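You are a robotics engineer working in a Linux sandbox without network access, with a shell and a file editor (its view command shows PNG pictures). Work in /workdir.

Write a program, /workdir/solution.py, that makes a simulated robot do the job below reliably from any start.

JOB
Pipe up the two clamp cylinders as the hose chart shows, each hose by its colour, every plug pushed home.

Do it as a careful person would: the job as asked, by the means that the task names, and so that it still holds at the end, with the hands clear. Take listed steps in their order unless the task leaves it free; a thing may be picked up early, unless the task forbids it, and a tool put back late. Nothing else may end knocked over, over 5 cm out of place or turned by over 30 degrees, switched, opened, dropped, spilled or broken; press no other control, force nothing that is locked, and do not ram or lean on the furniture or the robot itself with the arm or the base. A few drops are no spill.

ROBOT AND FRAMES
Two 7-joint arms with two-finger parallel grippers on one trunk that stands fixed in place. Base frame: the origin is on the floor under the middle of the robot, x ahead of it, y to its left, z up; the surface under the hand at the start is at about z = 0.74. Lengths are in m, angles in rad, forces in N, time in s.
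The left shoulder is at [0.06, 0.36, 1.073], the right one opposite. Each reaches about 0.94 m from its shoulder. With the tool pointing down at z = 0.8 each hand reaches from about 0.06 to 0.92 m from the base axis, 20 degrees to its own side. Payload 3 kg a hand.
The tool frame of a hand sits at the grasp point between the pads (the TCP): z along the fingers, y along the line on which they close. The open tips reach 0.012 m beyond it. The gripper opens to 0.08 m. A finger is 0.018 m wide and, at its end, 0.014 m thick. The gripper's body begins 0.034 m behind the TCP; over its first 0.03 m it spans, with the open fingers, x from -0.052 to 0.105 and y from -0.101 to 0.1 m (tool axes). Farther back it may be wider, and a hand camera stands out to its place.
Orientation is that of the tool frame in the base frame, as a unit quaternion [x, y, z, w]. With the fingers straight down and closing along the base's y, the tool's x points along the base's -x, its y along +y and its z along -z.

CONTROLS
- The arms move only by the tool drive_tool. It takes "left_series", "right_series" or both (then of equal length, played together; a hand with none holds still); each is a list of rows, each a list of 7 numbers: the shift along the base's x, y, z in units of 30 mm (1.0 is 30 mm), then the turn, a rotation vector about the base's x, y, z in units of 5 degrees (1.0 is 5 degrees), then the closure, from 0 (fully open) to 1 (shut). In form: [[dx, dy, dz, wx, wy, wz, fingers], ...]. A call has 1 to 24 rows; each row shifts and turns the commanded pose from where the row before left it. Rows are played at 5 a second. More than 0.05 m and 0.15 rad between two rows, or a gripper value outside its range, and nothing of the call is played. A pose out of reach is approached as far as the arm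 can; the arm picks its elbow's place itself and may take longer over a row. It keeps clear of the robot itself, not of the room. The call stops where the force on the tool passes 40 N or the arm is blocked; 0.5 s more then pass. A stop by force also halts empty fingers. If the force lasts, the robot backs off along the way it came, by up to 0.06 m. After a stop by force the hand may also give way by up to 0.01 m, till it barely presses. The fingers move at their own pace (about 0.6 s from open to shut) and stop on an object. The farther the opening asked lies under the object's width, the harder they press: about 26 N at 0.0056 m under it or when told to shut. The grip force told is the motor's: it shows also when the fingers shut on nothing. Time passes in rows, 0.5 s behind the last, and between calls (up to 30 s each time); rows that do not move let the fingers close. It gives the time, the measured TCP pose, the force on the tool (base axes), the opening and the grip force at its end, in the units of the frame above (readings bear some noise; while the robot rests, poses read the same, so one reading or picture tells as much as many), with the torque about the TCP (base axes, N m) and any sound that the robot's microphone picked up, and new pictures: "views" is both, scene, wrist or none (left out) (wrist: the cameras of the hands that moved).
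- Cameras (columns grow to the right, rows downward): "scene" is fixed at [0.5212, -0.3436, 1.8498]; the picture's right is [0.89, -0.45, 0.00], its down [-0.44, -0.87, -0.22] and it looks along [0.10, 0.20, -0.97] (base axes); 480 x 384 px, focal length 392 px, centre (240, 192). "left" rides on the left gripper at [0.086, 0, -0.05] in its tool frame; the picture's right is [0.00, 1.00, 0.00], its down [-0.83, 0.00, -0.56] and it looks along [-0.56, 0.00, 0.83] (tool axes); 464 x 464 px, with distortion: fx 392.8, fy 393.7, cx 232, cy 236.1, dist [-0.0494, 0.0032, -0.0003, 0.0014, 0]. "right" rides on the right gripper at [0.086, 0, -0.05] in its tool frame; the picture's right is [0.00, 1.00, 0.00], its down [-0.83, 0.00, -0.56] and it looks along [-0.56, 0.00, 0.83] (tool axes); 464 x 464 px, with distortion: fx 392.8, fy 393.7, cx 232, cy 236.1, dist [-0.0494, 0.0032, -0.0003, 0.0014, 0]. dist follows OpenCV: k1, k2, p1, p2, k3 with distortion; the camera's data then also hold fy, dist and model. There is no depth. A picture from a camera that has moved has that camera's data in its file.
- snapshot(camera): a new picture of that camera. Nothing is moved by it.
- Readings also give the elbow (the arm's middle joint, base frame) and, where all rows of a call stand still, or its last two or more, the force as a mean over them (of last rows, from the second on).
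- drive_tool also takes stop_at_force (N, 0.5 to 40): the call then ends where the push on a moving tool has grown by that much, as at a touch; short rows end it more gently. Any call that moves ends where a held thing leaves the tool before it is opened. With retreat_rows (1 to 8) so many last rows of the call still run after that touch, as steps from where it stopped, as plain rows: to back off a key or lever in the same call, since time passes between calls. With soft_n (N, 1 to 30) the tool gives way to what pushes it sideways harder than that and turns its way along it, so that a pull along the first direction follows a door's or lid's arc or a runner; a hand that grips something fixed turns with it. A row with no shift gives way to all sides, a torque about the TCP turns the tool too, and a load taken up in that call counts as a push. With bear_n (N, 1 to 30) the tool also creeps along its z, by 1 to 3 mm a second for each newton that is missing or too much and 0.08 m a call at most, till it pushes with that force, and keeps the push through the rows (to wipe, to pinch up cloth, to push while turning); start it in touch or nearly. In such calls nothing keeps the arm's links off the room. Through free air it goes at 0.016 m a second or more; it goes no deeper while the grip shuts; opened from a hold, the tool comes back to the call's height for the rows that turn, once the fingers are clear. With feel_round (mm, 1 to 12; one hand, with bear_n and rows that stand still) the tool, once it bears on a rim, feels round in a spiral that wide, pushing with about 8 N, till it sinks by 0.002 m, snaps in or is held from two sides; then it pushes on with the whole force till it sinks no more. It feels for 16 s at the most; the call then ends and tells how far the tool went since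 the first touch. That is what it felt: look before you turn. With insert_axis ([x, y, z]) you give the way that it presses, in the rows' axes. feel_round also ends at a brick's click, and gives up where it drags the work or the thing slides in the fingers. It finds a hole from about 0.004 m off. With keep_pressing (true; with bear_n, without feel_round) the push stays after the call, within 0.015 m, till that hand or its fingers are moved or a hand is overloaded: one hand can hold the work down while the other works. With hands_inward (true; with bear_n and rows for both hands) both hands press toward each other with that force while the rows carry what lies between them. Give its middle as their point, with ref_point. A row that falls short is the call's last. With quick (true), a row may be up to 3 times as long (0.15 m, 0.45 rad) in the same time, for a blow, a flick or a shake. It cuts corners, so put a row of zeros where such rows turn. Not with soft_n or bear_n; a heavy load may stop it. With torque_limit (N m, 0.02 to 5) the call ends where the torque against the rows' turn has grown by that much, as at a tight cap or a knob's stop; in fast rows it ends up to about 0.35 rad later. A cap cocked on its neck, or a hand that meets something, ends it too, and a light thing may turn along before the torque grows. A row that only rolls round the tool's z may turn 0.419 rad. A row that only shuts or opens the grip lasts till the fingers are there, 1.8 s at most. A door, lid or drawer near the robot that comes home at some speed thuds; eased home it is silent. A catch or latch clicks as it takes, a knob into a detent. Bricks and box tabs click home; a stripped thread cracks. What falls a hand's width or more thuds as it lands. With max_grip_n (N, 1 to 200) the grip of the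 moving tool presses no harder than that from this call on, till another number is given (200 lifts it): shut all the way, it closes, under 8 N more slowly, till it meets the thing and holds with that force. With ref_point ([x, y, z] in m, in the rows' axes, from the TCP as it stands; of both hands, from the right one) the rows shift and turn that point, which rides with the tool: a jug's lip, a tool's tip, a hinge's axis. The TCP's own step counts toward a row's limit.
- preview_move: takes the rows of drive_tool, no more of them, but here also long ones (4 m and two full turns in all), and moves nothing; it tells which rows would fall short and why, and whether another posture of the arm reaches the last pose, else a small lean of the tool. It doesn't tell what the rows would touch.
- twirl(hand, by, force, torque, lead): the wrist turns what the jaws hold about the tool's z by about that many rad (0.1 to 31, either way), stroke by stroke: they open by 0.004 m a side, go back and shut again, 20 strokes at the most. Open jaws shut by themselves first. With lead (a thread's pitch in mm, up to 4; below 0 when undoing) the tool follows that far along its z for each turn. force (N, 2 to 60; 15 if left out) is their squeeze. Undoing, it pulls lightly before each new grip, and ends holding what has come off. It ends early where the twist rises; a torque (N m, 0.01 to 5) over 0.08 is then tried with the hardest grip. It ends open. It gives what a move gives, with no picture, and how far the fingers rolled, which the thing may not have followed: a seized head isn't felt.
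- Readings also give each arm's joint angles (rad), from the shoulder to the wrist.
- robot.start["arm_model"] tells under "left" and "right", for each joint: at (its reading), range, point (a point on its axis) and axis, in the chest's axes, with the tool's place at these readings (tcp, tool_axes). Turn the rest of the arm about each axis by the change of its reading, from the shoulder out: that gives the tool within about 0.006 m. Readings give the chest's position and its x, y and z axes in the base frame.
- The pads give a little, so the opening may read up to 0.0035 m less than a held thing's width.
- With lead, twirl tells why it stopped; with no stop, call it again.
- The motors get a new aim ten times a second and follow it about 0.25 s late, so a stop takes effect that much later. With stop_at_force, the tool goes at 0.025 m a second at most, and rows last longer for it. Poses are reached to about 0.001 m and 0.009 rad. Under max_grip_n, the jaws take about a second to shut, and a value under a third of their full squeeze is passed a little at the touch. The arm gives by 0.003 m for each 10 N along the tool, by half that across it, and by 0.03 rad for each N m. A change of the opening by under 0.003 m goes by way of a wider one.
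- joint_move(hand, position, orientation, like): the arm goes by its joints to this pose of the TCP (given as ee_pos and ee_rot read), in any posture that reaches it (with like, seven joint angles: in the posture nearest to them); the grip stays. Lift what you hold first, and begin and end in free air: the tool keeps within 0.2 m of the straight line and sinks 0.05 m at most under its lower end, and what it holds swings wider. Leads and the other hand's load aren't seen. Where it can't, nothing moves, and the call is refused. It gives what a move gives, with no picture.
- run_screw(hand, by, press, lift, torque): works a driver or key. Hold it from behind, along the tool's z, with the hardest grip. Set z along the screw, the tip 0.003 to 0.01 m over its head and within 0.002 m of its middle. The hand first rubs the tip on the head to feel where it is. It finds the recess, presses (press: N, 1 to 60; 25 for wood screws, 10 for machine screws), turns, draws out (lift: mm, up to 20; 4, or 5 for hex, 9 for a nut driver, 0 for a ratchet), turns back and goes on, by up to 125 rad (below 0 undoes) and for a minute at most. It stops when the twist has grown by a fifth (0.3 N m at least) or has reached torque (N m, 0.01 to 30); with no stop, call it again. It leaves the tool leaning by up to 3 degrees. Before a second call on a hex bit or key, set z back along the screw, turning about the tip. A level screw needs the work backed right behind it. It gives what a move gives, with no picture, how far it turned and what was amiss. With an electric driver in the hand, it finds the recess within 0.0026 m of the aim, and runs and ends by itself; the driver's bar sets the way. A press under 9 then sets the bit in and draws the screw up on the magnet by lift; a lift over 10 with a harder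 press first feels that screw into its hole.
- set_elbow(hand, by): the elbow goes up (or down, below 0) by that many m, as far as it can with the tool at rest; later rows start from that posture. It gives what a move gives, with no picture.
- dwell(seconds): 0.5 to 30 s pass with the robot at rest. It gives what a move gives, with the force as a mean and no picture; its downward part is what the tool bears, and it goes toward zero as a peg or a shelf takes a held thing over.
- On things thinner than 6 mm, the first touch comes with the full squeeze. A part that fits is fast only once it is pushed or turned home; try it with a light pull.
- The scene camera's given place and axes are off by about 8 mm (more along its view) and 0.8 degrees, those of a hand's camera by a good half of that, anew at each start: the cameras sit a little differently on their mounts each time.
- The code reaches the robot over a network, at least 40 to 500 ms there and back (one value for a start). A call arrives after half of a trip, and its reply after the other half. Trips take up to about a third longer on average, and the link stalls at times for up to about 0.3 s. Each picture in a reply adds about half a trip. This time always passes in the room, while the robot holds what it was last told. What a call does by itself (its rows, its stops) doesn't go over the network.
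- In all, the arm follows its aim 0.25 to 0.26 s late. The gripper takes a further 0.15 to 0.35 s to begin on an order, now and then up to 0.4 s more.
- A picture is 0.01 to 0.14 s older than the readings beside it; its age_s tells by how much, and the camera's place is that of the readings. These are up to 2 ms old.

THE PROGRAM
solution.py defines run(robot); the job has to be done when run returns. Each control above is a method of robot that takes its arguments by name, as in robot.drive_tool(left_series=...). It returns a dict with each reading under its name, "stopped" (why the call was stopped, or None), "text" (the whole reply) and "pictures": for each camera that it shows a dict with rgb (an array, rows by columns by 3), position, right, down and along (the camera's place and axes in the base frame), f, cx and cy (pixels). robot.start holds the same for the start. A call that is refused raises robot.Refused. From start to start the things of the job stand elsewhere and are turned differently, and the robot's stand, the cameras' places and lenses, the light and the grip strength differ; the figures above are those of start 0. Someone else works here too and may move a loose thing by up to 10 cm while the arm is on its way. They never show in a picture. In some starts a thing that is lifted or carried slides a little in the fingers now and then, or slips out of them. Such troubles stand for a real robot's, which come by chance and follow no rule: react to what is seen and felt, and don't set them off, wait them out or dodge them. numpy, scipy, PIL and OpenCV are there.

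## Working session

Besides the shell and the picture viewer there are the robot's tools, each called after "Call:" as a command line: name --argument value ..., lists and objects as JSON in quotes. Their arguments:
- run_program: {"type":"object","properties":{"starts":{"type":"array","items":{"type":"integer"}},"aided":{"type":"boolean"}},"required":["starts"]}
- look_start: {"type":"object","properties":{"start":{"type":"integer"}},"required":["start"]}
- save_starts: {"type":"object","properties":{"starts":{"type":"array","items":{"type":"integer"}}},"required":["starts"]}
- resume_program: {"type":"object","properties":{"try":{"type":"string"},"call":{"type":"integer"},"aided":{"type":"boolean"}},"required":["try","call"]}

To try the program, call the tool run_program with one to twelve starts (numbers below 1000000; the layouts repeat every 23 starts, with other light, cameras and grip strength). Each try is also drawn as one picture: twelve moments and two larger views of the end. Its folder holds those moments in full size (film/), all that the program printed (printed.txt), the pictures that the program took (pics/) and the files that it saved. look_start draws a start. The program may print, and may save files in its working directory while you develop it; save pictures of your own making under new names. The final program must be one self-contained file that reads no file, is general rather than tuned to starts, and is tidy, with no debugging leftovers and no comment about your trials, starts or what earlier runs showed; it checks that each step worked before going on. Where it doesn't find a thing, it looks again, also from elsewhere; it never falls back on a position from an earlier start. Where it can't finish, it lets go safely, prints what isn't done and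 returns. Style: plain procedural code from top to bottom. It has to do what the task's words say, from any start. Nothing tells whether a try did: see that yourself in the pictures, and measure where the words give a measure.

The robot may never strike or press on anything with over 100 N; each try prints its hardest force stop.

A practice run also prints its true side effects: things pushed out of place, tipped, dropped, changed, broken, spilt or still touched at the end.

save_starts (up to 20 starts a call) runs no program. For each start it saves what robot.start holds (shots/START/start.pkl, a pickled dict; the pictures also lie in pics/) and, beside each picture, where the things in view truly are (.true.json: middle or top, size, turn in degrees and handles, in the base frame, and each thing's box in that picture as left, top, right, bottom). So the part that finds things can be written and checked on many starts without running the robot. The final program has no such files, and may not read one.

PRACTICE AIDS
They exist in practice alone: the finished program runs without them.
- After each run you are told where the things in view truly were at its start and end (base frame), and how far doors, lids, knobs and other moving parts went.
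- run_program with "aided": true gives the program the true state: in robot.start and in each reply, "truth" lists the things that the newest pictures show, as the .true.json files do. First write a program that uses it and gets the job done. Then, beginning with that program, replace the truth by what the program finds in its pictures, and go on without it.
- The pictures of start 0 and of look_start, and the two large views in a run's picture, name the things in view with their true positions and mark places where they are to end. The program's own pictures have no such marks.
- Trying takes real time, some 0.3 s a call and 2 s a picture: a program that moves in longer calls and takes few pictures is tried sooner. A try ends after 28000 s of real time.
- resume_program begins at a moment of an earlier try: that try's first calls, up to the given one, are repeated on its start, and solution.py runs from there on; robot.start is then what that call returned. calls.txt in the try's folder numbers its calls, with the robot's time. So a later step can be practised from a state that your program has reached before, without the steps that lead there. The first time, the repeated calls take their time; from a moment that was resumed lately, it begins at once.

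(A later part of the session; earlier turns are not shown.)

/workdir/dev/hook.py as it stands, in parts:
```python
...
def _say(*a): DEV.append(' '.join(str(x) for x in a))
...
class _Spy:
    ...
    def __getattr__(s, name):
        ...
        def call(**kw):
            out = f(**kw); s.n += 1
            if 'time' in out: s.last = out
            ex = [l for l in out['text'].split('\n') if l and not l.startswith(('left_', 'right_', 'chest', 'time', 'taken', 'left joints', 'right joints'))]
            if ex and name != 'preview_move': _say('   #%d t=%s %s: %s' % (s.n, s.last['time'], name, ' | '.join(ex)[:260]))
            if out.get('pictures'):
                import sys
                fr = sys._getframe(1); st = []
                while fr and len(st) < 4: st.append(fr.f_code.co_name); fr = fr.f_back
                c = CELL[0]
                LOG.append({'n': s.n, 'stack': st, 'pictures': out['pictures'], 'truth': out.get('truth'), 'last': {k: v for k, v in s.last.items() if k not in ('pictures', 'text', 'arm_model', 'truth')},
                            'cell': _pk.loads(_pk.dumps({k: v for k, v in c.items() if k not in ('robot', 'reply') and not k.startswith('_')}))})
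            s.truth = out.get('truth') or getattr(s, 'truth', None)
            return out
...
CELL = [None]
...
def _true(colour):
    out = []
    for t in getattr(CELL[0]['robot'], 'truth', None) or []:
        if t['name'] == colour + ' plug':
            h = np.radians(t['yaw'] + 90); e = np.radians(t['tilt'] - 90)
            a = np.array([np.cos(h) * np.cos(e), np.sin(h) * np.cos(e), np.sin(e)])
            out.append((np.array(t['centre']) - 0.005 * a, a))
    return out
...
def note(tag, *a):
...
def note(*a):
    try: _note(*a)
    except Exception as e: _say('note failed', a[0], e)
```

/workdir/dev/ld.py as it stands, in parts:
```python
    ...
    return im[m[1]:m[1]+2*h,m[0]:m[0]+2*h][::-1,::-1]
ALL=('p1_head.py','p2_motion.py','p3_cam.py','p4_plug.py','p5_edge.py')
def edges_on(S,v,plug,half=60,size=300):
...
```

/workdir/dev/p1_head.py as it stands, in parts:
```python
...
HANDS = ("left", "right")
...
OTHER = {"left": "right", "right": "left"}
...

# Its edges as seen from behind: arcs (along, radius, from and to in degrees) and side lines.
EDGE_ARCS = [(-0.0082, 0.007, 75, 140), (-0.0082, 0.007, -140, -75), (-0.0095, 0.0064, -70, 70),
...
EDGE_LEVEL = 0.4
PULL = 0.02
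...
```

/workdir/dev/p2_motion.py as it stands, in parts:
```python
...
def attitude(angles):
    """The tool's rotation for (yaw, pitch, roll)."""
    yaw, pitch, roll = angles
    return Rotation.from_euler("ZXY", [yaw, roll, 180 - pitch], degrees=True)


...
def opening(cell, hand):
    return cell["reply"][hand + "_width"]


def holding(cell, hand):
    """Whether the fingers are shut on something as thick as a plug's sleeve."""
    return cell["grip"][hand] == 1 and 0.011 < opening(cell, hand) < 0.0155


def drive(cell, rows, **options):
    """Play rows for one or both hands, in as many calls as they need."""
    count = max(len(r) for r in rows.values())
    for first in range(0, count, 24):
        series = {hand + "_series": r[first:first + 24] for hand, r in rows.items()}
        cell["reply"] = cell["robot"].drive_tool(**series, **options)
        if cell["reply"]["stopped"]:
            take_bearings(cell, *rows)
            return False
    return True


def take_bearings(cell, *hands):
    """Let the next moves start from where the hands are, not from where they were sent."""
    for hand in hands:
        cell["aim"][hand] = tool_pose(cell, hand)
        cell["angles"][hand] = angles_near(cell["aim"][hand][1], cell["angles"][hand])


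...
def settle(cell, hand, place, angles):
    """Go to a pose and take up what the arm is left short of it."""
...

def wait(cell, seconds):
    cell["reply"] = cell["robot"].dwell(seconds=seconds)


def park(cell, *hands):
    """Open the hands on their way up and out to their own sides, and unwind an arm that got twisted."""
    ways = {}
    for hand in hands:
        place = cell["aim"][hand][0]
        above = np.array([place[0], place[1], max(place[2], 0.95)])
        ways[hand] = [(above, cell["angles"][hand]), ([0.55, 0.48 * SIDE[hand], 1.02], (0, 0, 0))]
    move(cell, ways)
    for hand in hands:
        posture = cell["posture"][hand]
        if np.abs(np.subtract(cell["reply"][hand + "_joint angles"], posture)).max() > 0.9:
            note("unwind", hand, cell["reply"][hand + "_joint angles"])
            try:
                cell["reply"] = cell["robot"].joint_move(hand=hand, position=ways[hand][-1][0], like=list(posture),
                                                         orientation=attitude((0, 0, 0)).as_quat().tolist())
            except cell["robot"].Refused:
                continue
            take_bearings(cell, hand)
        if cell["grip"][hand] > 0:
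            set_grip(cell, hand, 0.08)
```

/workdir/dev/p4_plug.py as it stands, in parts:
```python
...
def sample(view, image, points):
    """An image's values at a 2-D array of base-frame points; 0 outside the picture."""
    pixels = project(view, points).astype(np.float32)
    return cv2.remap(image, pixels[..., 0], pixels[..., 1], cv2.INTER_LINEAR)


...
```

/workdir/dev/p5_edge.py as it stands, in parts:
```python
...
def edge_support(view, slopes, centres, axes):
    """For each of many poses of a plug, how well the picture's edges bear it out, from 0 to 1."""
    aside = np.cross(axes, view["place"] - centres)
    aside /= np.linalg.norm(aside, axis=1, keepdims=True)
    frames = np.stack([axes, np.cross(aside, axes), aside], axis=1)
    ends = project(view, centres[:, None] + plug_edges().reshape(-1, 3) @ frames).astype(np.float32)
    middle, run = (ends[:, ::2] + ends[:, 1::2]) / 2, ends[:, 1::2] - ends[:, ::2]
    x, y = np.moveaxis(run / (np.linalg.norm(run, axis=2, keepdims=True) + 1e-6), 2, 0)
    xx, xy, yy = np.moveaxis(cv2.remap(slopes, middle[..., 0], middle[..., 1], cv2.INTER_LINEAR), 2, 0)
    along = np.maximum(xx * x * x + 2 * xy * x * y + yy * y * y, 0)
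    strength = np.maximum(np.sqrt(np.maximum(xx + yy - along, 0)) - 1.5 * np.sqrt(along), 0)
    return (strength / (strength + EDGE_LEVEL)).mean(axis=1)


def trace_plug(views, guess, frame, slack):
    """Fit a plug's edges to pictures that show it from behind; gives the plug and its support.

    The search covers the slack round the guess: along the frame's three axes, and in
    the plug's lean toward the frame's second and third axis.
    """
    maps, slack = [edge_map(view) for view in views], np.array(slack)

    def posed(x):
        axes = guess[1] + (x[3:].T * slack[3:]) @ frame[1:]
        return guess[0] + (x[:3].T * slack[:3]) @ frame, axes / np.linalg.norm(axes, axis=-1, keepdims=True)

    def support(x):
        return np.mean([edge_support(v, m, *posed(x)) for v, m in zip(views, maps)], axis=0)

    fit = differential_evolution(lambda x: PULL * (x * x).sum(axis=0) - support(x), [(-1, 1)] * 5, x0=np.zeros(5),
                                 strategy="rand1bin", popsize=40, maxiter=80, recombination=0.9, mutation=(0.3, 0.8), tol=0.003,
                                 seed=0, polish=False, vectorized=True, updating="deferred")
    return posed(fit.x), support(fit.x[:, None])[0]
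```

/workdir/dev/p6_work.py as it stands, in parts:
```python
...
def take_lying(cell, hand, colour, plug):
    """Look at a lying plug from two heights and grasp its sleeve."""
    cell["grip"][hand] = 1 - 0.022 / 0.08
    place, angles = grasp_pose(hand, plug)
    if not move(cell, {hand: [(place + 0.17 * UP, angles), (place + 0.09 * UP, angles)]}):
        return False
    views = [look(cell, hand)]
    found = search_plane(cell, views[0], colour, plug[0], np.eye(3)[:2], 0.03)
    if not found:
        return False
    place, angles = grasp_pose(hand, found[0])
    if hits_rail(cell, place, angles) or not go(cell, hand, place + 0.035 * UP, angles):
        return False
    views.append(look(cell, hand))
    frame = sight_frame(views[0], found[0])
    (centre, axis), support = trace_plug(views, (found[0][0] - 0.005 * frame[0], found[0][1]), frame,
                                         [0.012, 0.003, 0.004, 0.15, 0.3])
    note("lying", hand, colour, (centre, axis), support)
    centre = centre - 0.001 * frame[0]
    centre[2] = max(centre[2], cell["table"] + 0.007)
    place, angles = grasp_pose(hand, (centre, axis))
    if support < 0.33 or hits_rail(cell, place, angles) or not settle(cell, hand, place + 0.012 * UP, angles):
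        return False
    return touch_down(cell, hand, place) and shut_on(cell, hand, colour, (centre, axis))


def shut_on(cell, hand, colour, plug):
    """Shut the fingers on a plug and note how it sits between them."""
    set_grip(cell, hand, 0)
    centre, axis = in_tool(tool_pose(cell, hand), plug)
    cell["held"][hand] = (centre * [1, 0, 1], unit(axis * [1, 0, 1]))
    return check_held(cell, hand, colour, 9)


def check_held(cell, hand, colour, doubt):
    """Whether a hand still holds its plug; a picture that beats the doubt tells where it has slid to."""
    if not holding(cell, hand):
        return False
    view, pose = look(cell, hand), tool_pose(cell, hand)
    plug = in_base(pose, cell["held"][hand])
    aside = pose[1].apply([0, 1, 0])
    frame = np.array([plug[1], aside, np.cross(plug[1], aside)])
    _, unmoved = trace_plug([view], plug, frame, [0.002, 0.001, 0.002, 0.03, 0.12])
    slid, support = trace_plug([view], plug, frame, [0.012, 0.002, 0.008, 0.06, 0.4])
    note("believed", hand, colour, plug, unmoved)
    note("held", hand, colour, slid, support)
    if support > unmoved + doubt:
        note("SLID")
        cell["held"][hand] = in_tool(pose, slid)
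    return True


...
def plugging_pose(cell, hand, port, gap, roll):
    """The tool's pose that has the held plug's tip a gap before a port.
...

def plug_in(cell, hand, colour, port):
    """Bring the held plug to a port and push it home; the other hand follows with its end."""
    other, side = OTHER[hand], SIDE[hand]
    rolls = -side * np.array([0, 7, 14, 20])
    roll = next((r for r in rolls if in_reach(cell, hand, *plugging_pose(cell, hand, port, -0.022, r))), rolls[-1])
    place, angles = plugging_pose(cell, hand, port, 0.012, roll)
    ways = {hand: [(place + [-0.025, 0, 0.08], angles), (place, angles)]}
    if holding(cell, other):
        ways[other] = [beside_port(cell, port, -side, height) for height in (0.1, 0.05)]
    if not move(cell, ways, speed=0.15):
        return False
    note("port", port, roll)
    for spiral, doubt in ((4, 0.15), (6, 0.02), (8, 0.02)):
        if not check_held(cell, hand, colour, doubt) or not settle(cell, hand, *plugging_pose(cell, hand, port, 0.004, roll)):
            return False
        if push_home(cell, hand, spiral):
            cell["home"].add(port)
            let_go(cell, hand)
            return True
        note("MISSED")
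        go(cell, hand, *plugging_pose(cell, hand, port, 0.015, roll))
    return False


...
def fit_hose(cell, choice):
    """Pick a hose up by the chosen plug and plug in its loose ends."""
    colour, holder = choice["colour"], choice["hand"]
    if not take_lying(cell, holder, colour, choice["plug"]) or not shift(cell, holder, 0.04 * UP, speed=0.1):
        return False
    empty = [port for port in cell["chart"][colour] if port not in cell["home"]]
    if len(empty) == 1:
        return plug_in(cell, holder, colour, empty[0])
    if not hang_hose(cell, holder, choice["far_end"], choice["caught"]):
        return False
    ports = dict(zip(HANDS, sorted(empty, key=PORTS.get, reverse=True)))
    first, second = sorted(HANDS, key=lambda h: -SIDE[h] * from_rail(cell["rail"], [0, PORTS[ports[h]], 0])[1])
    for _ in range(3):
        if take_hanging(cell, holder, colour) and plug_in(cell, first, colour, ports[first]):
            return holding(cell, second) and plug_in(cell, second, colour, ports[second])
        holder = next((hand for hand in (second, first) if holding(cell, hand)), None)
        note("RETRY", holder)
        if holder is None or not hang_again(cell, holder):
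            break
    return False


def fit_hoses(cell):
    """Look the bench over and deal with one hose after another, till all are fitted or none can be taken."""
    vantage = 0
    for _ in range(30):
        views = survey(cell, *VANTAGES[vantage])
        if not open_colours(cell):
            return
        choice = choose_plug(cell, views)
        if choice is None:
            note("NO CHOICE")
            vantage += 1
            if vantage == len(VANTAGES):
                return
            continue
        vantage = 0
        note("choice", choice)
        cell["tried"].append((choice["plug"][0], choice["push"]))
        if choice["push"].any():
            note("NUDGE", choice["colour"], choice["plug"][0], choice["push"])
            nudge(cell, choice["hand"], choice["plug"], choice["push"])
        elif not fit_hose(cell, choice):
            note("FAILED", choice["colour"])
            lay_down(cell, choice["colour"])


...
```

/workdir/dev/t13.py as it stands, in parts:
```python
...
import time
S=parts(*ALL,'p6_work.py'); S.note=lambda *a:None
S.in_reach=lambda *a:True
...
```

View /workdir/v/a.png

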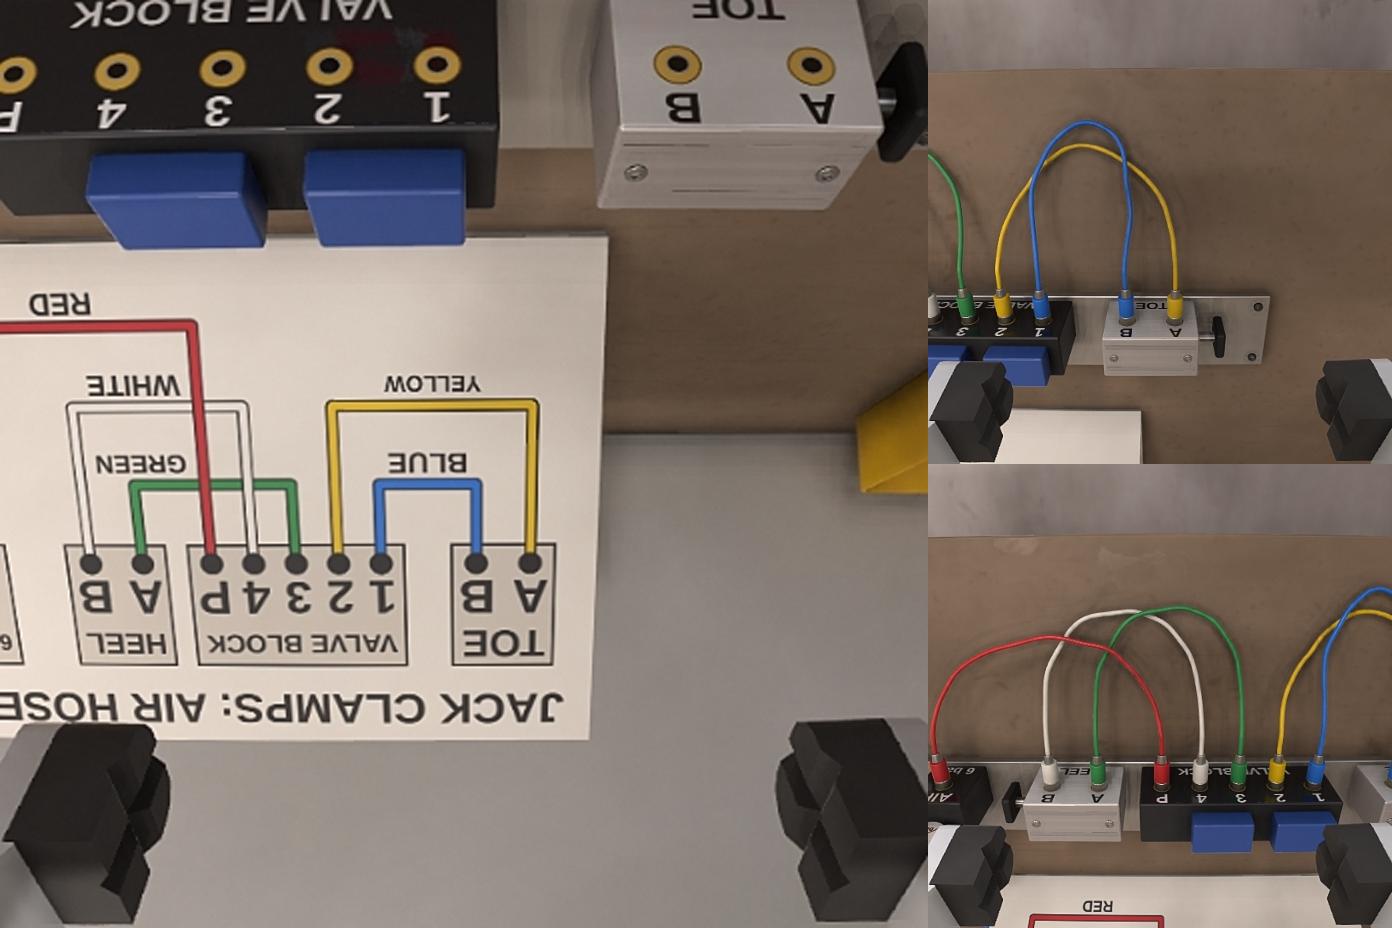

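```bash
cd /workdir/dev && python3 - <<'E'
import re
def sub(f, a, b, n=1):
    s=open(f).read(); assert s.count(a)>=1, (f,a); assert n is None or s.count(a)==n, (f,a,s.count(a)); open(f,'w').write(s.replace(a,b))

s=open('p1_head.py').read()
i=s.index('# Its edges as seen')
s=s[:i]+'''# A plug, measured from the middle of its coloured sleeve. The edges that it shows from
# behind are arcs (along, radius, from and to in degrees) and side lines (along, radius).
TIP = 0.0275
EDGE_ARCS = [(-0.0082, 0.007, 75, 140), (-0.0082, 0.007, -140, -75), (-0.0095, 0.0064, -70, 70),
             (0.0092, 0.007, -65, 65), (0.0182, 0.0069, -60, 60), (-0.0095, 0.0045, -90, 90),
             (-0.0177, 0.0035, -120, 120), (-0.0177, 0.002, -80, 80)]
EDGE_SIDES = [((-0.0082, 0.007), (0.0175, 0.007)), ((-0.0177, 0.0035), (-0.0095, 0.0045)),
              ((-0.024, 0.002), (-0.0177, 0.002))]

SPAN = 0.37    # from sleeve to sleeve of a straight hose
LEAN = 18      # how far the fingers lean over the plug that they hold
CARRY = 6      # and how far while both hands hold a hose, to keep the wrists apart
VANTAGES = ((0.145, 0.0), (0.21, 0.1), (0.1, -0.1))    # back from the rail and aside, to look the bench over
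BENCH_COLOUR = np.array([0.518, 0.44, 0.377])          # red, green and blue, as shares of white
'''
open('p1_head.py','w').write(s)
sub('p5_edge.py','(strength + EDGE_LEVEL)','(strength + 0.4)')
sub('p5_edge.py','''    fit = differential_evolution(lambda x: PULL * (x * x).sum(axis=0) - support(x), [(-1, 1)] * 5, x0=np.zeros(5),
                                 strategy="rand1bin", popsize=40, maxiter=80, recombination=0.9, mutation=(0.3, 0.8), tol=0.003,
                                 seed=0, polish=False, vectorized=True, updating="deferred")''',
'''    fit = differential_evolution(lambda x: 0.02 * (x * x).sum(axis=0) - support(x), [(-1, 1)] * 5,
                                 x0=np.zeros(5), strategy="rand1bin", popsize=40, maxiter=80,
                                 recombination=0.9, mutation=(0.3, 0.8), tol=0.003, seed=0,
                                 polish=False, vectorized=True, updating="deferred")''')
sub('p2_motion.py','''def holding(cell, hand):
    """Whether the fingers are shut on something as thick as a plug's sleeve."""
    return cell["grip"][hand] == 1 and 0.011 < opening(cell, hand) < 0.0155
''','''def holding(cell, hand):
    """Whether the fingers are shut on something."""
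    return cell["grip"][hand] == 1 and opening(cell, hand) > 0.002


def on_sleeve(cell, hand):
    """Whether what the fingers hold is as thick as a plug's sleeve."""
    return holding(cell, hand) and 0.011 < opening(cell, hand) < 0.0155
''')
sub('p2_motion.py','''    """Play rows for one or both hands, in as many calls as they need."""''','''    """Play rows for one or both hands, in as many calls as they need; False if they are stopped or refused."""''')
sub('p2_motion.py','''        cell["reply"] = cell["robot"].drive_tool(**series, **options)
        if cell["reply"]["stopped"]:
            take_bearings(cell, *rows)
            return False
    return True
''','''        if not order(cell, "drive_tool", **series, **options):
            take_bearings(cell, *rows)
            return False
    return True
''')
sub('p2_motion.py','''def drive(cell, rows''','''def order(cell, control, **arguments):
    """Call one of the robot's controls and keep its reply; False if it is stopped or refused."""
    try:
        cell["reply"] = getattr(cell["robot"], control)(**arguments)
    except cell["robot"].Refused as refusal:
        print(f"The robot refused {control}: {refusal}")
        return False
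    return not cell["reply"]["stopped"]


def drive(cell, rows''')
sub('p2_motion.py','''def wait(cell, seconds):
    cell["reply"] = cell["robot"].dwell(seconds=seconds)


''','')
sub('p2_motion.py','''    """Open the hands on their way up and out to their own sides, and unwind an arm that got twisted."""''','''    """Take the hands up and out to their own sides, unwind an arm that got twisted, and open them."""''')
sub('p2_motion.py','''            try:
                cell["reply"] = cell["robot"].joint_move(hand=hand, position=ways[hand][-1][0], like=list(posture),
                                                         orientation=attitude((0, 0, 0)).as_quat().tolist())
            except cell["robot"].Refused:
                continue
''','''            order(cell, "joint_move", hand=hand, position=ways[hand][-1][0], like=list(posture),
                  orientation=attitude((0, 0, 0)).as_quat().tolist())
''')
sub('p6_work.py','''def shut_on(cell, hand, colour, plug):
    """Shut the fingers on a plug and note how it sits between them."""''','''def shut_on(cell, hand, plug):
    """Shut the fingers on a plug and keep how it sits between them; False if they miss its sleeve."""''')
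sub('p6_work.py','    return check_held(cell, hand, colour, 9)\n','    return on_sleeve(cell, hand)\n')
sub('p6_work.py','shut_on(cell, hand, colour, (centre, axis))','shut_on(cell, hand, (centre, axis))')
sub('p6_work.py','shut_on(cell, hand, colour, plug)','shut_on(cell, hand, plug)')
sub('p6_work.py','''def check_held(cell, hand, colour, doubt):
    """Whether a hand still holds its plug; a picture that beats the doubt tells where it has slid to."""
    if not holding(cell, hand):''','''def check_held(cell, hand, doubt):
    """Whether a hand still holds its plug; a picture that beats the doubt tells where it has slid to."""
    if not on_sleeve(cell, hand):''')
sub('p6_work.py','note("believed", hand, colour, plug, unmoved)','note("believed", hand, cell["colour"], plug, unmoved)')
sub('p6_work.py','note("held", hand, colour, slid, support)','note("held", hand, cell["colour"], slid, support)')
sub('p6_work.py','''        if not check_held(cell, hand, colour, doubt) or not settle(cell, hand, *plugging_pose(cell, hand, port, 0.004, roll)):
            return False
''','''        if not check_held(cell, hand, doubt):
            return False
        if not settle(cell, hand, *plugging_pose(cell, hand, port, 0.004, roll)):
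            return False
''')
sub('p6_work.py','def plug_in(cell, hand, colour, port):','def plug_in(cell, hand, port):')
sub('p6_work.py','plug_in(cell, holder, colour, empty[0])','plug_in(cell, holder, empty[0])')
sub('p6_work.py','plug_in(cell, first, colour, ports[first])','plug_in(cell, first, ports[first])')
sub('p6_work.py','plug_in(cell, second, colour, ports[second])','plug_in(cell, second, ports[second])')
sub('p6_work.py','        note("choice", choice)\n','        note("choice", cell.update(colour=choice["colour"]), choice)\n')
sub('hook.py',"    for t in getattr(CELL[0]['robot'], 'truth', None) or []:","    for t in CELL[0]['robot'].__dict__.get('truth') or []:")
sub('hook.py',"or getattr(s, 'truth', None)","or s.__dict__.get('truth')")
E
grep -n "wait(" p*.py; grep -n "OTHER\[" p*.py | wc -l
cat > chaos.py <<'E'

# ---- dev fault injection (aided runs only)
import sys as _sys, random as _rnd
_drive = drive
_KINDS = ['lift', 'hang', 'hang', 'offer', 'level_upper', 'level_lower', 'first_hand', 'first_other', 'second', 'second', 'giveup', 'slide', 'slide']
_PLAN = {}
def _plan(cell):
    if 'p' not in _PLAN:
        st = cell['robot'].start
        r = _rnd.Random(int(abs(st['left_ee_pos'][0]) * 1e4) * 7919 + int(st['pictures']['scene']['rgb'][::7, ::7].sum()))
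        _PLAN['r'] = r
        _PLAN['p'] = dict(zip(r.sample(range(5), 3), r.sample(_KINDS, 3))) if st.get('truth') else {}
        _say('PLAN', _PLAN['p'])
    return _PLAN['p']
def drive(cell, rows, **options):
    plan = _plan(cell)
    k = len(cell['home']) // 2
    kind = plan.get(k)
    fr = _sys._getframe(1); st = {}
    while fr: st.setdefault(fr.f_code.co_name, fr.f_locals); fr = fr.f_back
    n = max(len(r) for r in rows.values()); hand = None
    if kind and 'fit_hose' in st and 'hang_again' not in st and 'let_go' not in st:
        holder = st['fit_hose']['holder']
        half = len(cell['home']) % 2
        if kind == 'lift' and 'shift' in st and 'take_lying' not in st and 'plug_in' not in st: hand = holder
        if kind == 'hang' and 'hang_hose' in st and 'lift_off' not in st: hand = holder
        if kind == 'offer' and 'take_hanging' in st and holder in rows: hand = holder
        if kind == 'level_upper' and 'level_hose' in st: hand = holder
        if kind == 'level_lower' and 'level_hose' in st: hand = OTHER[holder]
        if kind == 'first_hand' and 'plug_in' in st and not half: hand = st['plug_in']['hand']
        if kind == 'first_other' and 'plug_in' in st and not half: hand = OTHER[st['plug_in']['hand']]
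        if kind == 'second' and 'plug_in' in st and half: hand = st['plug_in']['hand']
        if kind == 'slide' and 'level_hose' in st:
            del plan[k]; r = _PLAN['r']
            for h in HANDS:
                c, a = cell['held'][h]
                d = np.array([r.uniform(-.005, .005), 0, r.uniform(-.004, .004)]); t = r.uniform(-10, 10)
                cell['held'][h] = (c + d, Rotation.from_euler('y', t, degrees=True).apply(a))
                note('CHAOS slide', h, d, t)
    if hand is None:
        return _drive(cell, rows, **options)
    del plan[k]
    cut = max(1, int(n * _PLAN['r'].uniform(0.2, 0.95)))
    note('CHAOS', kind, hand, cut, n, cell['colour'])
    _drive(cell, {h: r[:cut] for h, r in rows.items()}, **options)
    _drive(cell, {hand: [[0, 0, 0, 0, 0, 0, 0.6]] * 3})
    _drive(cell, {hand: [[0, 0, 0, 0, 0, 0, 1]]})
    take_bearings(cell, *HANDS)
    return False
_take_hanging = take_hanging
def take_hanging(cell, holder, colour):
    plan = _plan(cell); k = len(cell['home']) // 2
    if plan.get(k) == 'giveup':
        _PLAN['g'] = _PLAN.get('g', 0) + 1
        note('CHAOS giveup', colour)
        if _PLAN['g'] == 3: del plan[k]
        return False
    return _take_hanging(cell, holder, colour)
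E
cat > build.sh <<'E'
#!/bin/bash
# dev build; ./final.sh makes the file without logging
cd /workdir/dev; cat p1_head.py p2_motion.py p3_cam.py p4_plug.py p5_edge.py p5_chart.py p6_work.py "$@" hook.py > ../solution.py; python3 -c "import ast;ast.parse(open('/workdir/solution.py').read())"
E
sed -i "s/if ex and name != 'preview_move'/if ex and name != 'preview_move'/" hook.py
./build.sh chaos.py; python3 -m pyflakes ../solution.py 2>&1 | head
```

```text
6
python3.13: No module named pyflakes
```

```bash
cd /workdir/dev && cat > lint.py <<'E'
# undefined / unused globals, call arity, long lines
import ast,sys,builtins,symtable,inspect,importlib.util
f=sys.argv[1] if len(sys.argv)>1 else '/workdir/solution.py'
src=open(f).read(); t=ast.parse(src)
spec=importlib.util.spec_from_file_location('m',f); m=importlib.util.module_from_spec(spec); spec.loader.exec_module(m)
used=set()
def walk(s):
    for y in s.get_symbols():
        if y.is_global() and y.is_referenced():
            used.add(y.get_name())
            if not hasattr(m,y.get_name()) and not hasattr(builtins,y.get_name()): print('UNDEF',s.get_name(),y.get_name())
        if s.get_type()=='function' and y.is_local() and not y.is_referenced() and y.get_name() not in('_',) and not y.get_name().startswith('.') and not any(c.lookup(y.get_name()).is_free() for c in s.get_children() if y.get_name() in c.get_identifiers()): print('unused local',s.get_name(),y.get_name())
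    for c in s.get_children(): walk(c)
walk(symtable.symtable(src,f,'exec'))
print('unused globals',[n for n in vars(m) if n not in used and not n.startswith('__')])
for n in ast.walk(t):
    if isinstance(n,ast.Call) and isinstance(n.func,ast.Name) and inspect.isfunction(getattr(m,n.func.id,None)) and not any(isinstance(a,ast.Starred) for a in n.args):
        try: inspect.signature(getattr(m,n.func.id)).bind(*n.args,**{k.arg:0 for k in n.keywords if k.arg})
        except TypeError as e: print('ARITY',n.lineno,n.func.id,e)
print('long',[(i+1,len(l)) for i,l in enumerate(src.split('\n')) if len(l)>120])
E
python3 lint.py
```

```text
unused local drive first
unused local move times
unused local adjust within
unused local misses mounts
unused local find_rail x
unused local find_rail y
unused local find_rail z
unused local learn_white points
unused local hide_rail edge
unused local support x
unused local chart_colours cell
unused local chart_colours view
unused local chart_colours pixels
unused local survey back
unused local survey aside
unused local open_colours cell
unused local choose_plug caught
unused local choose_plug rank
unused local watch_hanging colour
unused local lay_down side
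unused local lay_down x
unused globals ['TAG']
long [(688, 122), (691, 122), (750, 121), (825, 125), (1115, 149), (1120, 122), (1184, 157), (1185, 124), (1191, 204), (1192, 145), (1232, 121)]
```

Call:
run_program --starts '[2316,2317,2318,2319,2320,2322]'

```text
start 2316: the simulator could not run this start; take another

start 2317: the simulator could not run this start; take another

start 2318: the simulator could not run this start; take another

start 2319: the simulator could not run this start; take another

start 2320: the simulator could not run this start; take another

start 2322: the simulator could not run this start; take another
```

```bash
cd /workdir; ls runs | tail -8; df -h /workdir /tmp | cat; du -sh runs shots 2>/dev/null; ls shots | tr '\n' ' '
```

```text
017_start2305
017_start2306
017_start2307
017_start2310
017_start2311
017_start2312
017_start2313
017_start2315
Filesystem      Size  Used Avail Use% Mounted on
/dev/vda        252G  5.7G   76G   7% /
/dev/vda        252G  5.7G   76G   7% /
4.3G	runs
66M	shots
0 1 10 11 12 13 14 15 16 17 18 19 2 20 21 22 23 24 3 4 46 5 6 7 8 9 
```

Call:
look_start --start 2339

```text
time: 0.0
left_ee_pos: [0.5826, 0.2562, 1.0875]
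left_ee_rot: [0.0, 1.0, 0.0, 0.0]
left_force: [0.8, 0.5, 0.0]
left_ft_torque: [0.01, 0.02, 0.01]
left_width: 0.0798
left_grip_force: 0.1
left_joint angles: [0.075, -0.056, 0.119, 2.093, 0.007, 1.105, 0.19]
left_elbow: [0.1225, 0.3449, 1.3921]
right_ee_pos: [0.5355, -0.2469, 1.0326]
right_ee_rot: [0.0, 1.0, 0.0, 0.0]
right_force: [1.1, -0.1, 0.0]
right_ft_torque: [-0.04, 0.01, -0.01]
right_width: 0.0799
right_grip_force: 0.0
right_joint angles: [0.133, -0.131, 0.099, 2.325, 0.016, 0.946, 0.222]
right_elbow: [0.1003, -0.3452, 1.3943]
chest position: [-0.0001, -0.0001, 1.0732]
chest axes: [[1.0, 0.0, 0.0], [0.0, 1.0, 0.0], [0.0, 0.0, 1.0]]
pictures: runs/019_start2339/pics/000_scene.png, runs/019_start2339/pics/000_right.png, runs/019_start2339/pics/000_left.png
```

Call:
run_program --starts '[2339,2340]'

```text
start 2339: the program ran to its end; ended at 692 s after 425 calls; force stops 0; side effects: none; picture: runs/020_start2339/film.png
truly, at the start (base frame, m): blue hose middle [0.712, 0.24, 0.744]; blue plug middle [0.755, 0.42, 0.747], turned -15.0 degrees; blue plug middle [0.655, 0.064, 0.747], turned 165.0 degrees; yellow hose middle [0.618, -0.201, 0.743]; yellow plug middle [0.648, -0.018, 0.747], turned -11.0 degrees; yellow plug middle [0.58, -0.382, 0.747], turned 169.0 degrees; green hose middle [0.603, 0.166, 0.743]; green plug middle [0.588, 0.35, 0.747], turned 3.0 degrees; green plug middle [0.607, -0.02, 0.747], turned -177.0 degrees; white hose middle [0.735, -0.309, 0.743]; white plug middle [0.694, -0.128, 0.747], turned 12.0 degrees; white plug middle [0.771, -0.491, 0.747], turned -168.0 degrees; red hose middle [0.703, 0.241, 0.743]; red plug middle [0.694, 0.426, 0.747], turned 1.0 degrees; red plug middle [0.704, 0.056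, 0.747], turned 179.0 degrees
truly, at the end (base frame, m): blue hose middle [0.656, 0.084, 0.762]; blue plug middle [0.752, 0.118, 0.785], turned -90.0 degrees; blue plug middle [0.752, 0.04, 0.784], turned -90.0 degrees; yellow hose middle [0.66, 0.083, 0.767]; yellow plug middle [0.752, 0.162, 0.785], turned -90.0 degrees; yellow plug middle [0.752, 0.005, 0.785], turned -91.0 degrees; green hose middle [0.66, -0.094, 0.761]; green plug middle [0.752, -0.03, 0.785], turned -90.0 degrees; green plug middle [0.752, -0.158, 0.785], turned -90.0 degrees; white hose middle [0.659, -0.134, 0.767]; white plug middle [0.752, -0.065, 0.786], turned -90.0 degrees; white plug middle [0.752, -0.202, 0.785], turned -90.0 degrees; red hose middle [0.669, -0.201, 0.767]; red plug middle [0.752, -0.1, 0.785], turned -90.0 degrees; red plug middle [0.752, -0.305, 0.786], turned -90.0 degrees
All five hoses are fitted as the chart shows.
real s 1266 pics 119

start 2340: the program ran to its end; ended at 678 s after 391 calls; force stops 0; side effects: none; picture: runs/020_start2340/film.png
truly, at the start (base frame, m): blue hose middle [0.652, 0.237, 0.743]; blue plug middle [0.653, 0.422, 0.747], turned -2.0 degrees; blue plug middle [0.64, 0.052, 0.747], turned 178.0 degrees; yellow hose middle [0.725, -0.257, 0.743]; yellow plug middle [0.714, -0.072, 0.747], turned 2.0 degrees; yellow plug middle [0.728, -0.443, 0.747], turned -178.0 degrees; green hose middle [0.61, 0.258, 0.743]; green plug middle [0.602, 0.443, 0.747], turned 1.0 degrees; green plug middle [0.607, 0.072, 0.747], turned -179.0 degrees; white hose middle [0.62, -0.199, 0.743]; white plug middle [0.588, -0.016, 0.747], turned 9.0 degrees; white plug middle [0.647, -0.382, 0.747], turned -171.0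 degrees; red hose middle [0.682, 0.071, 0.743]; red plug middle [0.715, 0.253, 0.747], turned -11.0 degrees; red plug middle [0.642, -0.11, 0.747], turned 169.0 degrees
truly, at the end (base frame, m): blue hose middle [0.657, 0.083, 0.762]; blue plug middle [0.752, 0.118, 0.785], turned -90.0 degrees; blue plug middle [0.752, 0.04, 0.785], turned -90.0 degrees; yellow hose middle [0.66, 0.083, 0.767]; yellow plug middle [0.752, 0.162, 0.785], turned -90.0 degrees; yellow plug middle [0.752, 0.005, 0.785], turned -91.0 degrees; green hose middle [0.66, -0.094, 0.763]; green plug middle [0.752, -0.03, 0.785], turned -90.0 degrees; green plug middle [0.752, -0.158, 0.786], turned -91.0 degrees; white hose middle [0.661, -0.134, 0.762]; white plug middle [0.752, -0.065, 0.785], turned -89.0 degrees; white plug middle [0.752, -0.202, 0.786], turned -91.0 degrees; red hose middle [0.671, -0.203, 0.761]; red plug middle [0.752, -0.1, 0.785], turned -90.0 degrees; red plug middle [0.751, -0.305, 0.785], turned -90.0 degrees
All five hoses are fitted as the chart shows.
real s 1237 pics 105
```

Call:
run_program --starts '[2341,2342,2343,2345]'

```text
start 2341: the program ran to its end; ended at 1208 s after 683 calls; force stops 0; side effects: none; picture: runs/021_start2341/film.png
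truly, at the start (base frame, m): blue hose middle [0.693, 0.068, 0.744]; blue plug middle [0.666, 0.252, 0.747], turned 8.0 degrees; blue plug middle [0.735, -0.112, 0.747], turned -157.0 degrees; yellow hose middle [0.694, -0.227, 0.744]; yellow plug middle [0.735, -0.046, 0.747], turned -12.0 degrees; yellow plug middle [0.648, -0.406, 0.747], turned 168.0 degrees; green hose middle [0.633, 0.246, 0.743]; green plug middle [0.628, 0.431, 0.747], turned 0.0 degrees; green plug middle [0.627, 0.061, 0.747], turned 180.0 degrees; white hose middle [0.71, -0.241, 0.743]; white plug middle [0.664, -0.064, 0.747], turned 12.0 degrees; white plug middle [0.707, -0.42, 0.747], turned 162.0 degrees; red hose middle [0.73, 0.198, 0.743]; red plug middle [0.735, 0.383, 0.747], turned -3.0 degrees; red plug middle [0.717, 0.013, 0.747], turned 178.0 degrees
truly, at the end (base frame, m): blue hose middle [0.657, 0.082, 0.763]; blue plug middle [0.752, 0.118, 0.785], turned -90.0 degrees; blue plug middle [0.752, 0.04, 0.786], turned -90.0 degrees; yellow hose middle [0.66, 0.083, 0.767]; yellow plug middle [0.752, 0.162, 0.785], turned -90.0 degrees; yellow plug middle [0.752, 0.005, 0.785], turned -90.0 degrees; green hose middle [0.661, -0.108, 0.76]; green plug middle [0.752, -0.03, 0.784], turned -89.0 degrees; green plug middle [0.752, -0.158, 0.785], turned -90.0 degrees; white hose middle [0.659, -0.134, 0.766]; white plug middle [0.752, -0.065, 0.785], turned -89.0 degrees; white plug middle [0.752, -0.202, 0.785], turned -91.0 degrees; red hose middle [0.667, -0.21, 0.765]; red plug middle [0.75, -0.101, 0.785], turned -88.0 degrees; red plug middle [0.752, -0.305, 0.785], turned -91.0 degrees
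All five hoses are fitted as the chart shows.
real s 2058 pics 207

start 2342: the program ran to its end; ended at 674 s after 387 calls; force stops 0; side effects: none; picture: runs/021_start2342/film.png
truly, at the start (base frame, m): blue hose middle [0.646, 0.2, 0.743]; blue plug middle [0.637, 0.385, 0.747], turned 1.0 degrees; blue plug middle [0.644, 0.015, 0.747], turned -179.0 degrees; yellow hose middle [0.686, -0.343, 0.743]; yellow plug middle [0.728, -0.163, 0.747], turned -14.0 degrees; yellow plug middle [0.636, -0.522, 0.747], turned 166.0 degrees; green hose middle [0.601, 0.128, 0.743]; green plug middle [0.579, 0.312, 0.747], turned 5.0 degrees; green plug middle [0.611, -0.057, 0.747], turned -175.0 degrees; white hose middle [0.646, -0.271, 0.743]; white plug middle [0.693, -0.092, 0.747], turned -15.0 degrees; white plug middle [0.595, -0.449, 0.747], turned 165.0 degrees; red hose middle [0.734, 0.23, 0.743]; red plug middle [0.766, 0.413, 0.747], turned -11.0 degrees; red plug middle [0.695, 0.049, 0.747], turned 169.0 degrees
truly, at the end (base frame, m): blue hose middle [0.656, 0.082, 0.762]; blue plug middle [0.752, 0.118, 0.785], turned -90.0 degrees; blue plug middle [0.752, 0.04, 0.785], turned -91.0 degrees; yellow hose middle [0.66, 0.082, 0.768]; yellow plug middle [0.752, 0.162, 0.785], turned -90.0 degrees; yellow plug middle [0.752, 0.005, 0.785], turned -90.0 degrees; green hose middle [0.66, -0.094, 0.761]; green plug middle [0.752, -0.03, 0.785], turned -90.0 degrees; green plug middle [0.752, -0.158, 0.786], turned -90.0 degrees; white hose middle [0.661, -0.135, 0.762]; white plug middle [0.752, -0.065, 0.785], turned -90.0 degrees; white plug middle [0.752, -0.202, 0.785], turned -90.0 degrees; red hose middle [0.668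, -0.201, 0.768]; red plug middle [0.752, -0.1, 0.785], turned -90.0 degrees; red plug middle [0.752, -0.305, 0.785], turned -90.0 degrees
All five hoses are fitted as the chart shows.
real s 1154 pics 105

start 2343: the program ran to its end; ended at 729 s after 407 calls; force stops 0; side effects: none; picture: runs/021_start2343/film.png
truly, at the start (base frame, m): blue hose middle [0.653, 0.253, 0.743]; blue plug middle [0.644, 0.438, 0.747], turned 1.0 degrees; blue plug middle [0.652, 0.068, 0.747], turned -179.0 degrees; yellow hose middle [0.75, -0.274, 0.743]; yellow plug middle [0.723, -0.09, 0.747], turned 7.0 degrees; yellow plug middle [0.771, -0.458, 0.747], turned -172.0 degrees; green hose middle [0.588, 0.297, 0.743]; green plug middle [0.585, 0.482, 0.747], turned -1.0 degrees; green plug middle [0.58, 0.112, 0.747], turned 179.0 degrees; white hose middle [0.711, -0.186, 0.743]; white plug middle [0.702, -0.001, 0.747], turned 2.0 degrees; white plug middle [0.716, -0.372, 0.747], turned -178.0 degrees; red hose middle [0.687, 0.161, 0.743]; red plug middle [0.72, 0.343, 0.747], turned -12.0 degrees; red plug middle [0.646, -0.02, 0.747], turned 168.0 degrees
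truly, at the end (base frame, m): blue hose middle [0.657, 0.132, 0.762]; blue plug middle [0.752, 0.168, 0.785], turned -90.0 degrees; blue plug middle [0.752, 0.09, 0.785], turned -90.0 degrees; yellow hose middle [0.66, 0.132, 0.767]; yellow plug middle [0.752, 0.212, 0.785], turned -89.0 degrees; yellow plug middle [0.752, 0.055, 0.785], turned -90.0 degrees; green hose middle [0.66, -0.043, 0.761]; green plug middle [0.752, 0.02, 0.785], turned -90.0 degrees; green plug middle [0.752, -0.108, 0.785], turned -90.0 degrees; white hose middle [0.661, -0.086, 0.762]; white plug middle [0.752, -0.015, 0.785], turned -90.0 degrees; white plug middle [0.752, -0.152, 0.786], turned -90.0 degrees; red hose middle [0.667, -0.152, 0.771]; red plug middle [0.752, -0.05, 0.785], turned -89.0 degrees; red plug middle [0.752, -0.255, 0.786], turned -89.0 degrees
All five hoses are fitted as the chart shows.
real s 1227 pics 111

start 2345: the program ran to its end; ended at 760 s after 422 calls; force stops 0; side effects: none; picture: runs/021_start2345/film.png
truly, at the start (base frame, m): blue hose middle [0.666, 0.179, 0.743]; blue plug middle [0.653, 0.364, 0.747], turned 2.0 degrees; blue plug middle [0.667, -0.006, 0.747], turned -178.0 degrees; yellow hose middle [0.65, -0.312, 0.743]; yellow plug middle [0.644, -0.127, 0.747], turned 1.0 degrees; yellow plug middle [0.649, -0.497, 0.747], turned -179.0 degrees; green hose middle [0.615, 0.17, 0.743]; green plug middle [0.59, 0.353, 0.747], turned 6.0 degrees; green plug middle [0.63, -0.015, 0.747], turned -174.0 degrees; white hose middle [0.732, -0.274, 0.743]; white plug middle [0.707, -0.09, 0.747], turned 7.0 degrees; white plug middle [0.753, -0.458, 0.747], turned -173.0 degrees; red hose middle [0.741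, 0.21, 0.743]; red plug middle [0.741, 0.395, 0.747], turned -1.0 degrees; red plug middle [0.733, 0.025, 0.747], turned 179.0 degrees
truly, at the end (base frame, m): blue hose middle [0.657, 0.084, 0.762]; blue plug middle [0.752, 0.118, 0.785], turned -90.0 degrees; blue plug middle [0.752, 0.04, 0.786], turned -90.0 degrees; yellow hose middle [0.66, 0.083, 0.767]; yellow plug middle [0.752, 0.162, 0.786], turned -90.0 degrees; yellow plug middle [0.752, 0.005, 0.785], turned -91.0 degrees; green hose middle [0.66, -0.09, 0.759]; green plug middle [0.752, -0.03, 0.784], turned -91.0 degrees; green plug middle [0.752, -0.158, 0.785], turned -91.0 degrees; white hose middle [0.659, -0.135, 0.766]; white plug middle [0.752, -0.065, 0.786], turned -91.0 degrees; white plug middle [0.752, -0.202, 0.785], turned -91.0 degrees; red hose middle [0.668, -0.201, 0.765]; red plug middle [0.752, -0.1, 0.784], turned -89.0 degrees; red plug middle [0.752, -0.305, 0.785], turned -90.0 degrees
All five hoses are fitted as the chart shows.
real s 1267 pics 118
```

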